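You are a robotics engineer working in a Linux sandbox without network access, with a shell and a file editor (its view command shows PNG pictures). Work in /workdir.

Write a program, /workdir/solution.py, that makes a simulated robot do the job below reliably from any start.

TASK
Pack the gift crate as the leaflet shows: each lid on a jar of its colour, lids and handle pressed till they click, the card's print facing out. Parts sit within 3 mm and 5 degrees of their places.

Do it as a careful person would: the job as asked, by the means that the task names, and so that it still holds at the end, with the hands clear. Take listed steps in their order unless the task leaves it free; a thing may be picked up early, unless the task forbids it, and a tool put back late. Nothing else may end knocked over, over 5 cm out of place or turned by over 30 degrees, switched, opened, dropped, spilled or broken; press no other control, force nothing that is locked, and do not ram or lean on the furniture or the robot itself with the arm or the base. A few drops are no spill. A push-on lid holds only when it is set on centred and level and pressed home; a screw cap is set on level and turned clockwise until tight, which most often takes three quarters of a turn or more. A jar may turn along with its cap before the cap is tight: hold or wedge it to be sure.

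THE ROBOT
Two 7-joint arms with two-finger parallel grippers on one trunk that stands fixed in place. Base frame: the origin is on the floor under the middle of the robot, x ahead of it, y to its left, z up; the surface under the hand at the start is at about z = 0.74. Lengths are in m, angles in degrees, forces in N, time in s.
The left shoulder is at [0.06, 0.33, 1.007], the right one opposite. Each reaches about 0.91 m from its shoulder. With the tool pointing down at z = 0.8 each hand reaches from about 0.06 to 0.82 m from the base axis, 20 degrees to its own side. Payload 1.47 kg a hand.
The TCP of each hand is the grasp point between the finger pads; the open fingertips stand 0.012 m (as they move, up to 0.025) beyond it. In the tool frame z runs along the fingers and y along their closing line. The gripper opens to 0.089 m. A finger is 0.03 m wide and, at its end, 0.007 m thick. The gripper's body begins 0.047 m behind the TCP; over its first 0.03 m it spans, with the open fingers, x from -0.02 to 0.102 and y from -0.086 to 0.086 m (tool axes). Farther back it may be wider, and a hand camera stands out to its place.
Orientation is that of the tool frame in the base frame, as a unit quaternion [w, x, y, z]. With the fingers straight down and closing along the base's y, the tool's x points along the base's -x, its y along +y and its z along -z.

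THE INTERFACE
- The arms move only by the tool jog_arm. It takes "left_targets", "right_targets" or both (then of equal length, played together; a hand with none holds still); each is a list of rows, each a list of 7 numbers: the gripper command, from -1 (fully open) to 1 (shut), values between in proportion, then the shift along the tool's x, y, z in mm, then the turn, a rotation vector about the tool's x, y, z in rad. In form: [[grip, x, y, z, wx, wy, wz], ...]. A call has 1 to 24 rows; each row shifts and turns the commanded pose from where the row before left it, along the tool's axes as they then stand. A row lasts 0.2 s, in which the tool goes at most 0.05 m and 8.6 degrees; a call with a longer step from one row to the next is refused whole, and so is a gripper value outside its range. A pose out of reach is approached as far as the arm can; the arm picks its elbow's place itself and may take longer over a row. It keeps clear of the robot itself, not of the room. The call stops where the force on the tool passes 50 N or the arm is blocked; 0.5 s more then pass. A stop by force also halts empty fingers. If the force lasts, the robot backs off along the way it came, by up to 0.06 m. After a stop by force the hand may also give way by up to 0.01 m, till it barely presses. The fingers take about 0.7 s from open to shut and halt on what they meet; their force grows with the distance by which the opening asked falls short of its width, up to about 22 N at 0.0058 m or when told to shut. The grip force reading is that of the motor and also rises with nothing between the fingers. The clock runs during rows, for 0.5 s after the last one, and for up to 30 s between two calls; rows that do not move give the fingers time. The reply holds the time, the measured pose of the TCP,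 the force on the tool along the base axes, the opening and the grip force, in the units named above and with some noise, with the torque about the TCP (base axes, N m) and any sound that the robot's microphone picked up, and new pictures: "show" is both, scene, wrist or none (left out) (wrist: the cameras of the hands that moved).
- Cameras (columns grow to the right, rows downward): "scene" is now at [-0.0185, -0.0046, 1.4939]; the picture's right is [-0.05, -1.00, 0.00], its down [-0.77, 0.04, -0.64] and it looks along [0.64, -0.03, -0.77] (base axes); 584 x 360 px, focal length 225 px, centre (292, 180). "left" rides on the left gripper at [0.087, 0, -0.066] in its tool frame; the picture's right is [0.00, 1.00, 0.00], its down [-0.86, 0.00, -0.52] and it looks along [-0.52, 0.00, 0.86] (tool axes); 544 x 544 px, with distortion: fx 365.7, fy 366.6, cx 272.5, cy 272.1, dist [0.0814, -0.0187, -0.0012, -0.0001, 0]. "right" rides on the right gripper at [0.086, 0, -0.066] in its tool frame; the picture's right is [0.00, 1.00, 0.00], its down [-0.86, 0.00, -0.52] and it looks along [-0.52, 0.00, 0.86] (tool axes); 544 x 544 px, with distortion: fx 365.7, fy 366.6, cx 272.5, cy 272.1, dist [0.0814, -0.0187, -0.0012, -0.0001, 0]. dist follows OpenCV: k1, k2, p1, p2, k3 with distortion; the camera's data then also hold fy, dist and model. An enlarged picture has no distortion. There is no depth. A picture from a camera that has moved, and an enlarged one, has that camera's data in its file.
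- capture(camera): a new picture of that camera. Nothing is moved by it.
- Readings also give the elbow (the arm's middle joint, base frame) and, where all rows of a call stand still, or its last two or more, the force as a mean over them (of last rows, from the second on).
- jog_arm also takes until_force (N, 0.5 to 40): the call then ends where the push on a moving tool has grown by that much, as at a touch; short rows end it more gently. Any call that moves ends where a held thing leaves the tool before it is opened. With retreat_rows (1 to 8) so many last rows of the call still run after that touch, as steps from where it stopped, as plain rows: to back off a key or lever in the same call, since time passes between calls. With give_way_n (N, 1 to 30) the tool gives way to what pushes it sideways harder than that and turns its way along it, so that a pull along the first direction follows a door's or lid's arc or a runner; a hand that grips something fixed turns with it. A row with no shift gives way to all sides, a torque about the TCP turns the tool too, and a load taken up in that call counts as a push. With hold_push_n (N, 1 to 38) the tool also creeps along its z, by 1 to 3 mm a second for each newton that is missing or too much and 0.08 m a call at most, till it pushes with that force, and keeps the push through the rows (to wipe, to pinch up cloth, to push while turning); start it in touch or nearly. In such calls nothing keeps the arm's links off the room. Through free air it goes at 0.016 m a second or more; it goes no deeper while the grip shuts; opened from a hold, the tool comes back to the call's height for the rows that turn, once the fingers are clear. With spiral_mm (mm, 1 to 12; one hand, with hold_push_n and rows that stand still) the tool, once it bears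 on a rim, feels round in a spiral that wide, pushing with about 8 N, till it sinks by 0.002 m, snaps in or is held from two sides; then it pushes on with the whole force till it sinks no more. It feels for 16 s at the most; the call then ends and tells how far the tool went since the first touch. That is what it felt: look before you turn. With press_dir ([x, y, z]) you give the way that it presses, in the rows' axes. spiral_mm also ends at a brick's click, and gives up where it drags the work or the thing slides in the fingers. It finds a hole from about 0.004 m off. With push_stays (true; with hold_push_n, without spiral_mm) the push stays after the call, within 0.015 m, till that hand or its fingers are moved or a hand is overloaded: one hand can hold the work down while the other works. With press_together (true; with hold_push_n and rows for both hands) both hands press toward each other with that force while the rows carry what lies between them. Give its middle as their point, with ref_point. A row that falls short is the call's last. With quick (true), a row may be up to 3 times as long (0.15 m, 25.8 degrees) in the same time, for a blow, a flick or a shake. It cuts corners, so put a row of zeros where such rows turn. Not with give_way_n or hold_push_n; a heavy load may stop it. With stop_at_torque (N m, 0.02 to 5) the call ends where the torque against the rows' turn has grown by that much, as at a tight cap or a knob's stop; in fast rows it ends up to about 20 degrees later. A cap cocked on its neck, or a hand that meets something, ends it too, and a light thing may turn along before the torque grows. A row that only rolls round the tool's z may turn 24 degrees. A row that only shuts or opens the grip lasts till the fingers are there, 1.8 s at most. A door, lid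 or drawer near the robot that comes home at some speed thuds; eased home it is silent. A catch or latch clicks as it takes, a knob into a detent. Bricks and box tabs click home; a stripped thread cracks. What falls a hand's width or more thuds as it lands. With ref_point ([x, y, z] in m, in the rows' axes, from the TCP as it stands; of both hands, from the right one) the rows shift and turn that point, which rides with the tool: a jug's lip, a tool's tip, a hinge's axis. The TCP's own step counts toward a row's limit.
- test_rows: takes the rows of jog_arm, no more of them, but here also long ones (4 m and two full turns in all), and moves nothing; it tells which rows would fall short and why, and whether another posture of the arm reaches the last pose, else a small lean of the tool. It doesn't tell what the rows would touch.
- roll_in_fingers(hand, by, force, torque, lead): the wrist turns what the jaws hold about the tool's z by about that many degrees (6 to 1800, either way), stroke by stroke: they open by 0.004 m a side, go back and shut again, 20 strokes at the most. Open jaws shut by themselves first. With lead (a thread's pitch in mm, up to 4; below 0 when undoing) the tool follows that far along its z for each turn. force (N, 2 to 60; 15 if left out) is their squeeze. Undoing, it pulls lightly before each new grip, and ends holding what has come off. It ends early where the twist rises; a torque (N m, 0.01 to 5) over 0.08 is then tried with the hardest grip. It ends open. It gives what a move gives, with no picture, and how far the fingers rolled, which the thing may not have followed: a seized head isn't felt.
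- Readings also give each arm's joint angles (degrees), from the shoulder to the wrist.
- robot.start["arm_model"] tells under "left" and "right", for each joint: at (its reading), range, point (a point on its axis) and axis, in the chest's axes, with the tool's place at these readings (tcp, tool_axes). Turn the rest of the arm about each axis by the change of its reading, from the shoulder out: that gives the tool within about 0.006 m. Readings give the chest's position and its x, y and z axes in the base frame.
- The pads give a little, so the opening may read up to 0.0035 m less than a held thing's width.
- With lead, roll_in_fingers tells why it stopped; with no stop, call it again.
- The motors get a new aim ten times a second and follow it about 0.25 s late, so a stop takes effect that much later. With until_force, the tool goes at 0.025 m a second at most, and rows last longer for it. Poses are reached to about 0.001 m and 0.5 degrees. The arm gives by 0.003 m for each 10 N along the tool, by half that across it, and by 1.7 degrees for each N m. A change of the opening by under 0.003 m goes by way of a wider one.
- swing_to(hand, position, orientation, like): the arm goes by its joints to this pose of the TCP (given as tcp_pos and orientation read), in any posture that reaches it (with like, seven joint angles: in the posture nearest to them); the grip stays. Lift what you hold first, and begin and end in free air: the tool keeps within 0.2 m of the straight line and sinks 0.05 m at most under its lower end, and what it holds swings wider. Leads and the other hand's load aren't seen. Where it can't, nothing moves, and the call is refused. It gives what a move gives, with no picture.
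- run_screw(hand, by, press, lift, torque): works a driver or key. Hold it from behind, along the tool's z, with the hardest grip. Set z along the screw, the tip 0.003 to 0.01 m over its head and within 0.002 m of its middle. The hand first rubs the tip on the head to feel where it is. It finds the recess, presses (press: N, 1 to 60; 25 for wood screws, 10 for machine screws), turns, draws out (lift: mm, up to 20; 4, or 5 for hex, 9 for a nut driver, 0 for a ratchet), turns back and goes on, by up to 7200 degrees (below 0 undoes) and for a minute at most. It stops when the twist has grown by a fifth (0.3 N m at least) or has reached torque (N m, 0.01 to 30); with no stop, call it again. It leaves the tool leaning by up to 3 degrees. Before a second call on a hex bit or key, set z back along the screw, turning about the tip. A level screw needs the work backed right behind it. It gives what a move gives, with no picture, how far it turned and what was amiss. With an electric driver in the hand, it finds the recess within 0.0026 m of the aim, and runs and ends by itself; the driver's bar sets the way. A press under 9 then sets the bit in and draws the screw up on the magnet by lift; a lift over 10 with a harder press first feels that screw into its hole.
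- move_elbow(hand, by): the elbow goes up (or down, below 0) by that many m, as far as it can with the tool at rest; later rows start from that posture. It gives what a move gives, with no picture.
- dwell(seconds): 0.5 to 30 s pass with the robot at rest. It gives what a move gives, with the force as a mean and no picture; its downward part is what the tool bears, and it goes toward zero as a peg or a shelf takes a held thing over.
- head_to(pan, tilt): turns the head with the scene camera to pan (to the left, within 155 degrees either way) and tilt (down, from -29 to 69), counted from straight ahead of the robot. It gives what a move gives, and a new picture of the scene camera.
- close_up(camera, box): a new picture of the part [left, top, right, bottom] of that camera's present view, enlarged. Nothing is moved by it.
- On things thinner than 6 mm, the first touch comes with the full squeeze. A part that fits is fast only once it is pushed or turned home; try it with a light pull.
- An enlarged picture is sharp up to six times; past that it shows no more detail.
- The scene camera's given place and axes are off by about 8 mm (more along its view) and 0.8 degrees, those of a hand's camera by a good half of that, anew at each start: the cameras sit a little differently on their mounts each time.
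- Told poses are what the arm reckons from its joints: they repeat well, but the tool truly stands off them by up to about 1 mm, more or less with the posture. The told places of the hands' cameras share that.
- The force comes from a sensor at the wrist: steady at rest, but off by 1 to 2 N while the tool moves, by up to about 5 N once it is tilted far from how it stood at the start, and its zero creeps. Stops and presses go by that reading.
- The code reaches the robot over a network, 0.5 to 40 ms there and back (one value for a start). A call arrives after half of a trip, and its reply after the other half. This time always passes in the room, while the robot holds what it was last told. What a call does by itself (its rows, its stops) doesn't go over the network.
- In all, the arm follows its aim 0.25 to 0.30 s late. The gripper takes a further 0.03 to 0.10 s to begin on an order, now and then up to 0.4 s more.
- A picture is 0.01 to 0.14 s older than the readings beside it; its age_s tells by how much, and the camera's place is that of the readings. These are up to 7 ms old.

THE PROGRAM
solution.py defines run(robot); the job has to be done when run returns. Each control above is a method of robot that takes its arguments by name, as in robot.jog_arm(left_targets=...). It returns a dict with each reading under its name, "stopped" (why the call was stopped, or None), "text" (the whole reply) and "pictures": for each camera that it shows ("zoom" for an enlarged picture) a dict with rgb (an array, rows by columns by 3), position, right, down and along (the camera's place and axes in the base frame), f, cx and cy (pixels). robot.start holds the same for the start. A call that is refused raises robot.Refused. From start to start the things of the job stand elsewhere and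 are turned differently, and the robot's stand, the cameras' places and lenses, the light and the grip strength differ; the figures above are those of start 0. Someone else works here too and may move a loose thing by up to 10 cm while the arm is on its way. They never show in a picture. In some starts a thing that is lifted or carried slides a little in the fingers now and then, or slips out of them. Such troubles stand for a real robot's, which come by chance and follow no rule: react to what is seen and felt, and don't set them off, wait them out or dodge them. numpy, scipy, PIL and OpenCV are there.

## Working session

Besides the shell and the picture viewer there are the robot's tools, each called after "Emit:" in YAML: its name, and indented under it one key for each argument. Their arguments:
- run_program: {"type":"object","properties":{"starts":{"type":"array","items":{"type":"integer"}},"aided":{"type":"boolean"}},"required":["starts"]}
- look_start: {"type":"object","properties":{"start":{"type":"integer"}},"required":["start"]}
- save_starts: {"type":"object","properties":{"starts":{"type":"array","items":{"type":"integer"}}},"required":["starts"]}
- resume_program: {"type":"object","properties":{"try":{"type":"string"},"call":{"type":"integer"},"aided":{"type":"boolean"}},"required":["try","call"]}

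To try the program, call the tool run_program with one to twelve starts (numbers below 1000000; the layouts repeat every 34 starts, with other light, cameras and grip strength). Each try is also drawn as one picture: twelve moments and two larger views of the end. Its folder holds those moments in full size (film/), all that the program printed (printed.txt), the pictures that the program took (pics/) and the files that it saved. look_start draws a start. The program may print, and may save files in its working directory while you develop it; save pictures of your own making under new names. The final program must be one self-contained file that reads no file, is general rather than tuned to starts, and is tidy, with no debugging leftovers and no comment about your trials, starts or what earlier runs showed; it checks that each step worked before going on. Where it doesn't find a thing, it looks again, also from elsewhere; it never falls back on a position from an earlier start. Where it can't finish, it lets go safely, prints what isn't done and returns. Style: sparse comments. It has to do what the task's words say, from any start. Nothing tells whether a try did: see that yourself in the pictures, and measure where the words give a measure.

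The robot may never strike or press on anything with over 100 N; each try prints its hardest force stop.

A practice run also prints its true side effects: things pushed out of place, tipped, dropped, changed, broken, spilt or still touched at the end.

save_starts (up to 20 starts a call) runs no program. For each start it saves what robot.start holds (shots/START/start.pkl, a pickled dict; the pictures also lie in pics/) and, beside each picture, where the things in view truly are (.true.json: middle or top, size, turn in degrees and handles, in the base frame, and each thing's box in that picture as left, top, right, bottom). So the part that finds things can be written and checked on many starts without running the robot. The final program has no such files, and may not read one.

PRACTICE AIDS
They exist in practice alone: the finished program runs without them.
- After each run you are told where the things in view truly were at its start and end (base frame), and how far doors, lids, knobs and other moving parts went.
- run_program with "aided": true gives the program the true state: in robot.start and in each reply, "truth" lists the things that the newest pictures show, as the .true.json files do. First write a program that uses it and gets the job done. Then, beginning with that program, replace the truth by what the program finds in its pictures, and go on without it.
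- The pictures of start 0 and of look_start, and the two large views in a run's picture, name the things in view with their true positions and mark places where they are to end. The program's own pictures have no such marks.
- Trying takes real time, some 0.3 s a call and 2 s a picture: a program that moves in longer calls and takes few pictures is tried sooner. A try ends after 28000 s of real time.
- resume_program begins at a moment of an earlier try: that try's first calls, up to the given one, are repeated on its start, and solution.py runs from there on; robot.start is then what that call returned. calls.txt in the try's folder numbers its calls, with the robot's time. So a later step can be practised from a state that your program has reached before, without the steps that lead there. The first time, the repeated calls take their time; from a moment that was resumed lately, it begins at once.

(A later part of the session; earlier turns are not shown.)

```bash
cd /workdir/dev && ls -la && wc -l p*.py && cat p9_task.py
```

```text
total 312
drwxr-xr-x 2 agent agent  4096 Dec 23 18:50 .
drwxr-xr-x 8 agent agent  4096 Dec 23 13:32 ..
-rwxr-xr-x 1 agent agent   313 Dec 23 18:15 build.sh
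-rw-r--r-- 1 agent agent 11585 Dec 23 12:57 cal.pkl
-rw-r--r-- 1 agent agent  2951 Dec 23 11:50 cal0.py
-rw-r--r-- 1 agent agent   293 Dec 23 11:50 cal11.pkl
-rw-r--r-- 1 agent agent  2228 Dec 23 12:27 d1.py
-rw-r--r-- 1 agent agent  4665 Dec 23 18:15 dbg.py
-rw-r--r-- 1 agent agent  2106 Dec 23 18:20 drop.py
-rw-r--r-- 1 agent agent   332 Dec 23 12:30 ds.py
-rw-r--r-- 1 agent agent   889 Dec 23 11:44 e1.py
-rw-r--r-- 1 agent agent  1192 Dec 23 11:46 e2.py
-rw-r--r-- 1 agent agent  1781 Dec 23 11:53 e3.py
-rw-r--r-- 1 agent agent   503 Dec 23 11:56 e4.py
-rw-r--r-- 1 agent agent  1086 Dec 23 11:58 e5.py
-rw-r--r-- 1 agent agent  1662 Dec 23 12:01 e6.py
-rw-r--r-- 1 agent agent  1650 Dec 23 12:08 e7.py
-rw-r--r-- 1 agent agent   558 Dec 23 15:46 e8.py
-rw-r--r-- 1 agent agent   278 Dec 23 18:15 ed.py
-rw-r--r-- 1 agent agent  5498 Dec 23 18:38 lib.py
-rw-r--r-- 1 agent agent   654 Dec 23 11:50 m1.py
-rw-r--r-- 1 agent agent  1308 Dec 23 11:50 m2.py
-rw-r--r-- 1 agent agent  3701 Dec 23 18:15 mock.py
-rw-r--r-- 1 agent agent   847 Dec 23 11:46 mont.py
-rw-r--r-- 1 agent agent  2427 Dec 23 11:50 off.py
-rw-r--r-- 1 agent agent  1903 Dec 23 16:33 p0_head.py
-rw-r--r-- 1 agent agent  5581 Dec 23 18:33 p1_model.py
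-rw-r--r-- 1 agent agent  6816 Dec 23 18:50 p2_arm.py
-rw-r--r-- 1 agent agent  7285 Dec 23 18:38 p3_view.py
-rw-r--r-- 1 agent agent  8874 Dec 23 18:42 p4_shape.py
-rw-r--r-- 1 agent agent  4745 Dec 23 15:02 p5_fit.py
-rw-r--r-- 1 agent agent  8600 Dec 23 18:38 p6_find.py
-rw-r--r-- 1 agent agent  5424 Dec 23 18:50 p6_hunt.py
-rw-r--r-- 1 agent agent 14801 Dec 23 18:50 p7_plan.py
-rw-r--r-- 1 agent agent  6797 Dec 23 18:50 p8_bench.py
-rw-r--r-- 1 agent agent 26260 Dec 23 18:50 p9_task.py
-rw-r--r-- 1 agent agent   921 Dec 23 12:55 t1.py
-rw-r--r-- 1 agent agent   868 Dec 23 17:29 t10.py
-rw-r--r-- 1 agent agent  1210 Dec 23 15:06 t11.py
-rw-r--r-- 1 agent agent   732 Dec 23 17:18 t12.py
-rw-r--r-- 1 agent agent   364 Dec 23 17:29 t13.py
-rw-r--r-- 1 agent agent   918 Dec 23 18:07 t14.py
-rw-r--r-- 1 agent agent  1408 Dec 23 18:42 t15.py
-rw-r--r-- 1 agent agent  1201 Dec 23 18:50 t16.py
-rw-r--r-- 1 agent agent   524 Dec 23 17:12 t2.py
-rw-r--r-- 1 agent agent  1538 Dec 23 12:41 t3.py
-rw-r--r-- 1 agent agent  2113 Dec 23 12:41 t4.py
-rw-r--r-- 1 agent agent  1003 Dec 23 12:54 t5.py
-rw-r--r-- 1 agent agent  1242 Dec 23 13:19 t6.py
-rw-r--r-- 1 agent agent   989 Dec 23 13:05 t7.py
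-rw-r--r-- 1 agent agent  1472 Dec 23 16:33 t8.py
-rw-r--r-- 1 agent agent  1544 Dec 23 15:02 t9.py
-rw-r--r-- 1 agent agent   283 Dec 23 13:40 v.py
-rw-r--r-- 1 agent agent   643 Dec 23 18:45 x1.py
-rw-r--r-- 1 agent agent  3303 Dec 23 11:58 xlib.py
   77 p0_head.py
  133 p1_model.py
  160 p2_arm.py
  149 p3_view.py
  187 p4_shape.py
   99 p5_fit.py
  161 p6_find.py
   90 p6_hunt.py
  299 p7_plan.py
  129 p8_bench.py
  576 p9_task.py
 2060 total


# ---------------------------------------------------------------- moving and looking

TABLE_AREA = (0.27, 0.97), (-0.66, 0.46)
TILES = list(itertools.product(((0.27, 0.64), (0.53, 0.97)), ((-0.70, -0.05), (-0.17, 0.50))))
NOOKS = [(0.62, -0.55), (0.80, -0.10), (0.84, -0.38), (0.84, 0.25), (0.62, 0.02), (0.42, -0.35), (0.42, 0.30), (0.42, -0.02)]


class Scout:
    """Takes the hands about over the table and keeps track of what is on it."""

    def __init__(self, robot):
        readings = dict(robot.start)
        self.robot, self.arms = robot, [Arm(robot, side, readings) for side in ("left", "right")]
        for arm in self.arms:
            arm.camera = Camera(arm.side, inverse(arm.pose) @ told_pose(robot.start["pictures"][arm.side]))
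        self.bench, self.head, self.overview = Bench(self.arms), Camera("scene"), None
        self.lost = []

    def other(self, arm):
        return self.arms[arm is self.arms[0]]

    def nearest_arm(self, point):
        return min(self.arms, key=lambda arm: np.linalg.norm(arm.shoulder[:2] - point[:2]) + bool(arm.load))

    def rise(self, arm):
        arm.follow(arm.column(hover(arm, arm.aim, self.bench.solids()), 0.02))

    def park(self, *arms):
        for arm in arms or self.arms:
            if apart(arm.pose, arm.rest)[0] > 0.02:
                if self.bench.crate:
                    self.rise(arm)
                    arm.follow(route(arm, arm.rest, self.bench.solids()))
                if not arm.load:
                    arm.swing(arm.rest)

    def travel(self, arm, T, alone=True):
        """Takes the hand to a pose over T."""
        if alone:
            self.park(self.other(arm))
        solids = self.bench.solids()
        stopped = arm.follow(route(arm, hover(arm, T, solids), solids))
        if stopped:
            raise Trouble(f"the {arm.side} arm stopped on its way: {stopped}")

    def look(self, arm, wide=True):
        """A picture from the hand; it also tells how a jar or lid sits in the fingers."""
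        if wide and not arm.load:
            arm.open_to(MAX_OPENING)
        arm.note(self.robot.dwell(seconds=0.5))
        picture = arm.note(self.robot.capture(camera=arm.side))["pictures"][arm.side]
        view = View(arm.camera, picture, [s.at(arm.pose) for s in finger_solids(arm.opening)], arm.pose)
        if arm.load:
            if arm.load.shape.side:
                self.measure_load(arm, arm.pose, view)
            view.body += arm.load.shape.at(arm.load_pose)
        return view

    def look_at(self, arm, target, roll=20, distance=0.40):
        self.travel(arm, viewpoint(arm, np.array(target), roll, distance, self.bench.solids()))
        return self.look(arm)

    def zoom(self, x, y):
        """An enlarged picture of a stretch of the table."""
        uv = self.overview.project(np.array(list(itertools.product(x, y, (TABLE, TABLE + 0.09)))))
        box = np.clip([uv.min(0), uv.max(0)], 0, self.overview.size).astype(int).ravel().tolist()
        return View(self.head, self.robot.close_up(camera="scene", box=box)["pictures"]["zoom"])

    def get_bearings(self, pan):
        """Finds the crate and what stands round it, and calibrates the three cameras on it."""
        bench = self.bench
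        self.park()
        self.overview = View(Camera("scene"), self.robot.head_to(pan=pan, tilt=52.0)["pictures"]["scene"])
        whole = self.zoom(*TABLE_AREA)
        bench.find_crate(whole)
        bench.find_furniture(whole)
        for tray, clips in zip(bench.trays, CLIPS):
            bench.find_clipped(tray, clips)
        seen = []
        for arm in self.arms[::-1]:
            views = [self.look_at(arm, bench.crate.pose[:3, 3] + [0, 0, 0.04], roll, distance)
                     for roll, distance in ((130, 0.30), (75, 0.22), (0, 0.26), (-85, 0.24))]
            bench.crate.pose = calibrate(arm.camera, views, bench.crate.pose)
            seen += views
        bench.crate.pose = max((bench.crate.pose @ turn("z", k) for k in (0, 180)), key=lambda T: holder_contrast(T, seen))
        near = search(CRATE, bench.crate.pose, [whole], (), 0.03, 0.03, 0, span(3, 1))[0]
        adjust(self.head, [], [sighting(CRATE, near, whole)], bench.crate.pose, np.zeros(6))
        bench.find_furniture(whole)

    def survey(self):
        """Looks for all loose parts: from the head, then with the hands until none is missing or in doubt."""
        bench, sightings = self.bench, []

        def take_in(view):
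            sightings.extend(spot(view, bench.screens(*bench.standing), bench.ground))
            bench.keep(sightings)

        self.park()
        tiles = [self.zoom(*tile) for tile in TILES]
        views = list(tiles)
        for tray, clips in zip(bench.trays, CLIPS):
            if any(bench.lacks(shape) or bench.loose(shape) for shape, _ in clips):
                views.append(self.look_at(self.nearest_arm(tray.pose[:3, 3]), apply(tray.pose, (0.07, 0, 0))))
                bench.find_clipped(tray, clips, views[-1])
        for view in views:
            take_in(view)
        for part in [p for p in bench.standing if p.quality < 0.5]:
            view = self.look_at(self.nearest_arm(part.pose[:3, 3]), part.pose[:3, 3], 0, 0.30)
            sightings[:] = [p for p in sightings if gap(p, part) > 0.025 or not view.shows(p.pose[None, :3, 3]).all()]
            take_in(view)
        for nook in NOOKS:
            if bench.missing():
                views.append(self.look_at(self.nearest_arm(nook), (*nook, TABLE), 0, 0.34))
                take_in(views[-1])
        for shape, colour in bench.missing():
            for T in bench.clues(shape, colour, views, self.lost):
                if bench.lacks(shape, colour):
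                    self.hunt(Part(shape, T, colour))

    def hunt(self, part):
        """Looks from three sides for a part that may lie in any way round its last pose."""
        for _ in range(2):
            target = np.array([*part.middle[:2], TABLE + 0.03])
            views = [self.look_at(self.nearest_arm(target), target, roll, 0.42 if part.shape is HANDLE else 0.33)
                     for roll in (-110, 0, 110)]
            T, share = Hunt(part, views, self.bench.things).result()
            note("hunt", part, share, apply(T, part.shape.middle) * 1000, np.degrees(np.arccos(T[2, 2])))
            if share < 0.5:
                return
            part = Part(part.shape, T, part.colour)
            if np.linalg.norm((part.middle - target)[:2]) < 0.07:
                break
        if share > 0.68:
            self.bench.add_found(part)

    def get_ready(self):
        for pan in (-6.0, -20.0, 8.0):
            try:
                self.get_bearings(pan)
                self.survey()
                return
            except (Trouble, self.robot.Refused) as trouble:
                print(f"Looking again: {trouble}.")
        raise Trouble("the things of the job were not found")

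    def look_again(self, lost):
        """After a trouble: anything may have been moved."""
        bench = self.bench
        for arm in self.arms:
            if not arm.load and arm.command > 0.99:
                arm.open_to(arm.grip.release if arm.grip else 0.01)
        self.park()
        whole = self.zoom(*TABLE_AREA)
        shape, others = bench.crate_shape(), bench.screens(bench.crate, *bench.packed)
        T, share = locate(shape, bench.crate.pose, [whole], others, 0.004, 1)
        if share < 0.7:
            T, share = max((T, share), locate(shape, bench.crate.pose, [whole], (), 0.12, 40), key=lambda f: f[1])
        bench.move_crate(T)
        if lost:
            self.hunt(lost)
        self.survey()

    def confirm(self, part, view):
        """Measures a loose part from close by, if the view shows enough of it."""
        shape, others = part.shape, self.bench.screens(part)
        if len(shape.outline(part.pose, view, others)[0]) < 30:
            return
        if part.astray:
            T, share = part.pose, fit(shape, part.pose, [view], others, freedom(1, 1))[1]
            found = share > 0.45
        elif shape.side:
            T, share = locate(shape, part.pose, [view], others, 0.008)
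            found = share > 0.65 or share > 0.5 and paint_score(shape, part.colour, T, view, others)[1] > 0.1
            found = found and right_way_round(shape, T @ UPSIDE_DOWN, [view], others) <= 0
            T = frame(T[:3, 3], part.pose[:3, :3])
        else:
            T = search(shape, part.pose, [view], others, 0, 0.004, 0, span(1, 0.5))[0]
            T, share, _ = fit(shape, T, [view], others, freedom((0.5, 10, 0.1), (0.02, 0.02, 10)))
            found = share > 0.5 and brownness(shape, T, view) > 0.2
        note("confirm", part, share, (T - part.pose)[:2, 3] * 1000)
        if not found:
            raise Lost(part, "is not where it was")
        part.pose = T

    def measure_crate(self, views):
        bench = self.bench
        T, share = track(bench.crate_shape(), bench.crate.pose, views, bench.screens(bench.crate, *bench.packed))
        note("crate", share, (T - bench.crate.pose)[:2, 3] * 1000)
        if share < 0.55:
            raise Trouble("the crate is not where it was")
        bench.move_crate(T)

    def measure_load(self, arm, tool, view):
        pose = find_in_fingers(arm.load.shape, arm.grip.pose, tool, view)
        if pose is not None:
            arm.grip = replace(arm.grip, pose=pose)

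    def show_load(self, arm):
        """Holds a part up to the other hand's camera, which sees it from the side."""
        other, spot = self.other(arm), shift(y=0.1 * arm.sign, z=-0.09) @ MEETING
        self.travel(arm, min((spot @ turn("z", k) @ arm.grip.pose for k in HALF_TURNS), key=lambda T: strain(arm, T)))
        self.travel(other, gaze(other, arm.load_pose[:3, 3] + [0, 0, 0.06], -90 * other.sign, -25, 0.32), alone=False)
        view = self.look(other)
        tool = find_fingers(arm.pose, arm.opening, view)
        view.body += hand_solids(tool, arm.opening)
        self.measure_load(arm, tool, view)
        if arm.load.shape is CARD and right_way_round(CARD, tool @ inverse(arm.grip.pose), [view], ()) < 0:
            note("card flipped")
            arm.grip = arm.grip.at(turn("z", 180))


# ---------------------------------------------------------------- the job

ON_JAR = shift(z=0.076)
CHECKS = {JAR: ([JAR], 0.002), LID: ([LID], 0.0016), CARD: ([LID, HANDLE, CARD], 0.0025)}
TRIES = 7


@dataclass(eq=False)
class Place:
    """Where the leaflet puts a part, in the crate's axes; the card holder is on the crate's -y side."""
    shape: Shape
    pose: np.ndarray
    colour: str = ""
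    under: "Place" = None
    part: Part = None

    def __str__(self):
        return f"{self.colour} {self.shape.name}".strip()


def leaflet_steps():
    jars = [Place(JAR, shift(u, v, 0.007), colour) for colour, u in zip(COLOURS, (-0.064, 0, 0.064)) for v in (-0.032, 0.032)]
    return [[Place(LONG, shift(z=0.007))],
            [Place(SHORT, shift(0.032 * k, 0, 0.007) @ ACROSS) for k in BOTH],
            jars,
            [Place(LID, jar.pose @ ON_JAR, jar.colour, jar) for jar in jars],
            [Place(HANDLE, shift(z=0.0158))],
            [Place(CARD, shift(0, -0.0711, 0.012))]]


def vacant(places):
    return [p for p in places if not p.part]


class Packer(Scout):
    def __init__(self, robot):
        super().__init__(robot)
        self.steps = leaflet_steps()
        self.places = sum(self.steps, [])

    def goal(self, place):
        return place.under.part.pose @ ON_JAR if place.under else self.bench.crate.pose @ place.pose

    def settle_in(self, place, pose):
        """Notes where a packed part is; a lid takes its jar along."""
        place.part.pose, place.part.place = pose, inverse(self.bench.crate.pose) @ pose
        if place.under:
            self.settle_in(place.under, pose @ inverse(ON_JAR))

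    def measure_packed(self, place, views):
        """Returns whether the part is there."""
        T, share = track(place.shape, place.part.pose, views, self.bench.screens(place.part))
        if share > 0.5:
            self.settle_in(place, T)
        note("packed", place, share)
        return share > 0.3

    def fetch(self, part, goal, pick):
        """Picks a part up, after a look at it from above and another from close by."""
        self.travel(pick.arm, pick.pose)
        view = self.look(pick.arm)
        if not view.shows(part.middle[None]).all():
            view = self.look_at(pick.arm, part.middle, distance=0.25)
        self.bench.update(view)
        self.confirm(part, view)
        pick = plan_pick(self.arms, part, goal, self.bench.solids(part))[1]
        if not pick:
            raise Trouble(f"the {part} cannot be reached")
        arm, hold = pick.arm, inverse(part.pose) @ pick.pose
        self.travel(arm, pick.pose)
        self.reach_down(part, pick, HANDLING[part.shape].rise_out + 0.005)
        if not part.clipped:
            self.confirm(part, self.look(arm, wide=False))
        pick.pose = part.pose @ hold
        self.reach_down(part, pick)
        if not self.take(part, pick):
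            raise Lost(part, "was not between the fingers")
        self.bench.parts.remove(part)
        arm.lift(HANDLING[part.shape].rise_out, 0.008)
        self.rise(arm)
        return arm

    def reach_down(self, part, pick, height=0.0):
        """Brings the fingers to that height over their grip."""
        arm, T = pick.arm, shift(z=height) @ pick.pose
        arm.open_to(pick.grip.approach if part.place is None else pick.grip.release)
        arm.move_over(T)
        if arm.lower(T):
            raise Lost(part, "could not be reached with the fingers") if part.place is None else Trouble("the fingers met something")
        arm.settle(T)

    def take(self, part, pick):
        arm, grip = pick.arm, pick.grip
        off = inverse(pick.pose) @ arm.pose
        arm.open_to(grip.width - 0.002 if grip.gentle else 0)
        if abs(arm.opening - grip.width) > 0.0022:
            arm.open_to(grip.approach)
            raise Trouble(f"the fingers did not close on the {part}")
        arm.load, part.clipped = part, False
        arm.grip = replace(grip, pose=grip.pose @ twist(np.r_[off[:3, 3], rotvec(off)] * [1, 0, 1, 0, 1, 0]))

    def let_go(self, arm, pose):
        part, arm.load = arm.load, None
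        arm.open_to(arm.grip.release)
        arm.lift(0.045)
        part.pose = pose
        self.bench.parts.append(part)
        self.rise(arm)
        return part

    def line_up(self, arm, goal, measure):
        """Brings the load over its goal and looks; returns the tool's pose with the load at the goal."""
        T = None
        for _ in range(5):
            before, T = T, putting(arm, arm.load.shape, goal(), arm.grip, self.bench.solids(), 0.003 * (T is None))[1]
            if T is None:
                raise Trouble(f"the {arm.load} cannot be brought to its place")
            if before is not None and np.less(apart(before, T), (0.008, 10)).all():
                return T
            self.travel(arm, T)
            measure(self.look(arm))
        raise Trouble(f"the {arm.load} could not be lined up")

    def put_down(self, arm, pose):
        T = self.line_up(arm, lambda: pose, self.bench.update)
        arm.move_over(T)
        if arm.lower(shift(z=0.008) @ T):
            raise Trouble("something is in the way on the table")
        arm.lower(shift(z=-0.006) @ T, LIGHT_TOUCH, 0.001)
        self.let_go(arm, self.bench.ground(arm.load_pose))

    def hand_over(self, giver, goal):
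        taker, part = self.other(giver), giver.load
        plan = handover(giver, taker, part.shape, giver.grip, endings_of(taker, part.shape, goal, self.bench.solids()))[1]
        if not plan:
            raise Trouble(f"the {part} cannot be handed over")
        pose, grip = plan

        def aside(arm, T):
            return shift(y=0.13 * arm.sign, z=0.04) @ T

        self.park()
        giver.swing(aside(giver, pose @ giver.grip.pose))
        giver.settle(pose @ giver.grip.pose)
        self.look(giver)
        T = giver.load_pose @ grip.pose
        taker.open_to(grip.approach)
        taker.swing(aside(taker, T @ shift(z=-0.05)))
        try:
            taker.settle(T @ shift(z=-0.045))
            if taker.move(T, step=0.004, until_force=TOUCH):
                raise Trouble(f"the fingers met the {part}")
            taker.settle(T)
            self.take(part, Pick(taker, grip, T))
            giver.load = None
            giver.open_to(giver.grip.approach)
        finally:
            for arm in sorted(self.arms, key=lambda arm: bool(arm.load)):
                if not arm.load:
                    arm.move(arm.aim @ shift(z=-0.045), step=0.01)
                arm.move(aside(arm, arm.aim))
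                arm.swing(arm.rest)

    def push_home(self, arm, way, T):
        """Lowers the load to the tool's pose T and presses; returns whether it went home."""
        mouth, *lead_in = threading(arm, T) if arm.load.shape is CARD else [shift(z=way.entry + 0.004) @ T]
        arm.heard = ""
        arm.move_over(mouth)
        if arm.lower(mouth):
            return False
        arm.settle(mouth, 0.0004)
        if arm.feel_along(lead_in):
            note("miss", arm.load, (arm.pose - T)[:3, 3] * 1000)
            return False
        stages = (way.entry - 0.003, 0.0005), (0.004, 0.002), (-0.0045, 0.0007)
        touched = any(arm.lower(shift(z=height) @ T, way.touch, step) for height, step in stages)
        high = arm.pose[2, 3] - T[2, 3]
        if "snap" not in arm.heard and not (high < way.caught and (touched or high > -0.0035)):
            note("miss", arm.load, high * 1000, touched)
            return False
        for force in way.press:
            arm.lower(shift(z=-0.008) @ T, force, 0.001)
            note("press", arm.load, high * 1000, (arm.pose[2, 3] - T[2, 3]) * 1000, force, arm.heard)
            if "snap" in arm.heard:
                return True
        return not way.clicks

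    def seat(self, arm, place):
        """Sets the load on its place; after a miss it looks again and aims a little aside."""
        def measure(view):
            self.measure_crate([view])
            if place.under:
                self.measure_packed(place.under, [view])

        for misses, offset in enumerate(FEELERS):
            if misses % 4 == 1 or place.shape in (HANDLE, CARD) and not misses:
                self.show_load(arm)
            T = self.line_up(arm, lambda: self.goal(place), measure)
            if self.push_home(arm, HANDLING[place.shape], frame(self.goal(place)[:3, :3] @ [*offset, 0] / 1000) @ T):
                place.part = self.let_go(arm, self.goal(place))
                self.settle_in(place, place.part.pose)
                return
            self.rise(arm)
        if can_stop_over(place.shape, arm.grip):
            self.put_down(arm, plan_stopover(self.arms, arm, self.goal(place), self.bench.solids()))
        raise Trouble(f"the {place} would not go home")

    def press_down(self, arm, place):
        """Presses on a divider's top edge with the shut fingers, and so feels whether it is all the way in."""
        part = place.part
        arm.open_to(0)
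        tips = apply(frame(rotation=arm.aim[:3, :3]), hand_points(0))
        tip = tips[tips[:, 2] < tips[:, 2].min() + 0.001].mean(0)
        T = frame(apply(part.pose, (0, 0.003, 0.040)) - tip, arm.aim[:3, :3])
        arm.move_over(T)
        arm.lower(shift(z=0.008) @ T, 8)
        for force in (8, 18):
            arm.lower(shift(z=-0.004) @ T, force, 0.001)
            high = arm.pose[2, 3] - T[2, 3]
            if high < 0.0018:
                break
        note("pressed", part, high * 1000)
        self.rise(arm)
        if high > 0.0025:
            part.pose, part.place, place.part = shift(z=high) @ part.pose, None, None
            raise Trouble(f"the {part} stands too high")

    def straighten(self, place):
        """Shifts a jar, by its lid if it has one, to the middle of its cell."""
        bench, part = self.bench, place.part
        pick = plan_pick(self.arms, part, part.pose, bench.solids(part))[1]
        if not pick:
            return
        arm, hold, offset = pick.arm, frame(-part.pose[:3, 3]) @ pick.pose, self.offset(place)
        self.travel(arm, pick.pose)
        self.reach_down(part, pick, HANDLING[part.shape].rise_out + 0.005)
        self.measure_packed(place, [self.look(arm, wide=False)])
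        self.reach_down(part, replace(pick, pose=frame(part.pose[:3, 3]) @ hold))
        T = frame(-offset) @ arm.pose
        arm.open_to(0)
        arm.lift(0.003)
        arm.settle(shift(z=0.003) @ T, 0.0004)
        arm.lower(shift(z=-0.003) @ T, LIGHT_TOUCH, 0.0007)
        arm.open_to(pick.grip.release)
        arm.lift(0.045)
        self.settle_in(place, bench.crate.pose @ place.pose)

    def offset(self, place):
        return (place.part.pose - self.bench.crate.pose @ place.pose)[:3, 3] * [1, 1, 0]

    def inspect(self, places):
        """Looks at the crate from three sides and measures the parts in these places."""
        middle = apply(self.bench.crate.pose, (0, 0, 0.06))
        views = [self.look_at(self.nearest_arm(middle), middle, roll, 0.27) for roll in (-110, 0, 110)]
        self.measure_crate(views)
        for place in places:
            if not self.measure_packed(place, views):
                self.bench.parts.remove(place.part)
                place.part = None
                raise Trouble(f"the {place} is not in its place")
        note("inspect", *[(p.part.place - p.pose)[:2, 3] * 1000 for p in places])

    def set_right(self, shapes, limit):
        """Checks the packed parts of these shapes, and centres jars that are off by more than the limit."""
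        places = [p for p in self.places if p.part and p.shape in shapes]
        for _ in range(3):
            self.inspect(places)
            crooked = [p for p in places if p.shape.side and np.linalg.norm(self.offset(p)) > limit]
            for place in crooked:
                self.straighten(place)
            if not crooked:
                return

    def choose(self, places):
        """The part to take next, for the far places first, with its goal and the way to take it."""
        bench = self.bench
        pairs = [(self.goal(place), [p for p in bench.loose(place.shape) if p.colour == place.colour])
                 for place in self.far_first(places)]
        for goal, parts in pairs:
            plans = [(*plan_pick(self.arms, part, goal, bench.solids(part)), part) for part in parts]
            _, pick, part = min(plans, key=lambda plan: plan[0], default=(0, None, None))
            if pick:
                return part, goal, pick
        for goal, part in ((goal, part) for goal, parts in pairs for part in parts):
            for other in sorted(bench.loose(JAR, LID, HANDLE), key=lambda p: gap(p, part))[1:5]:
                if plan_pick(self.arms, part, goal, bench.solids(part, other))[1]:
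                    aim = self.goal_of(other)
                    if pick := plan_pick(self.arms, other, aim, bench.solids(other))[1]:
                        return other, aim, pick
        raise Trouble(f"no {places[0].shape.name} is in sight and in reach")

    def far_first(self, places):
        return sorted(places, key=lambda p: -np.linalg.norm(self.bench.crate.pose[:2] @ p.pose[:, 3] - self.arms[0].shoulder[:2]))

    def places_for(self, part):
        return self.far_first([p for p in vacant(self.places) if str(p) == str(part)])

    def goal_of(self, part):
        return self.bench.crate.pose @ self.places_for(part)[0].pose

    def advance(self, step):
        """Moves one part: to its place, to the other hand, to a handier spot, or out of another's way."""
        arm = next((arm for arm in self.arms if arm.load), None) or self.fetch(*self.choose(vacant(step)))
        part, solids = arm.load, self.bench.solids()
        for place in self.places_for(part):
            if place in step and putting(arm, part.shape, self.goal(place), arm.grip, solids, 0.003)[1] is not None:
                self.seat(arm, place)
                if part.shape in (LONG, SHORT):
                    self.press_down(arm, place)
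                return
        if can_stop_over(part.shape, arm.grip) or part.shape is not step[0].shape:
            self.put_down(arm, plan_stopover(self.arms, arm, self.goal_of(part), solids))
        else:
            self.hand_over(arm, self.goal_of(part))

    def keep_trying(self, action, done=lambda: True):
        """Repeats an action, with a fresh look after each trouble, until it has done its work."""
        troubled = False
        for _ in range(TRIES):
            try:
                if troubled:
                    self.look_again()
                troubled = False
                action()
                if done():
                    return
            except (Trouble, self.robot.Refused) as trouble:
                print(f"Trying again: {trouble}.")
                troubled = True
        raise Trouble("too many tries")

    def work(self):
        self.get_ready()
        for _ in range(2 * len(self.places)):
            step = next((step for step in self.steps if vacant(step)), None)
            if not step:
                return
            left = len(vacant(step))
            self.keep_trying(lambda: self.advance(step), lambda: len(vacant(step)) < left)
            if not vacant(step) and step[0].shape in CHECKS:
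                self.keep_trying(lambda: self.set_right(*CHECKS[step[0].shape]))

    def clear_hands(self):
        """Puts down what a hand still holds and parks both arms."""
        for arm in self.arms:
            if arm.load:
                self.lay_down(arm)
        self.park()

    def lay_down(self, arm):
        _, spot = min(itertools.islice(free_spots(arm, self.bench.crate.pose, self.bench.solids()), 3), key=lambda s: s[0])
        self.put_down(arm, spot)


def run(robot):
    packer = Packer(robot)
    for action in (packer.work, packer.clear_hands):
        try:
            action()
        except (Trouble, robot.Refused) as trouble:
            print(f"Stopped: {trouble}.")
    left = vacant(packer.places)
    print("Not packed: " + ", ".join(map(str, left)) + "." if left else "The crate is packed.")
```

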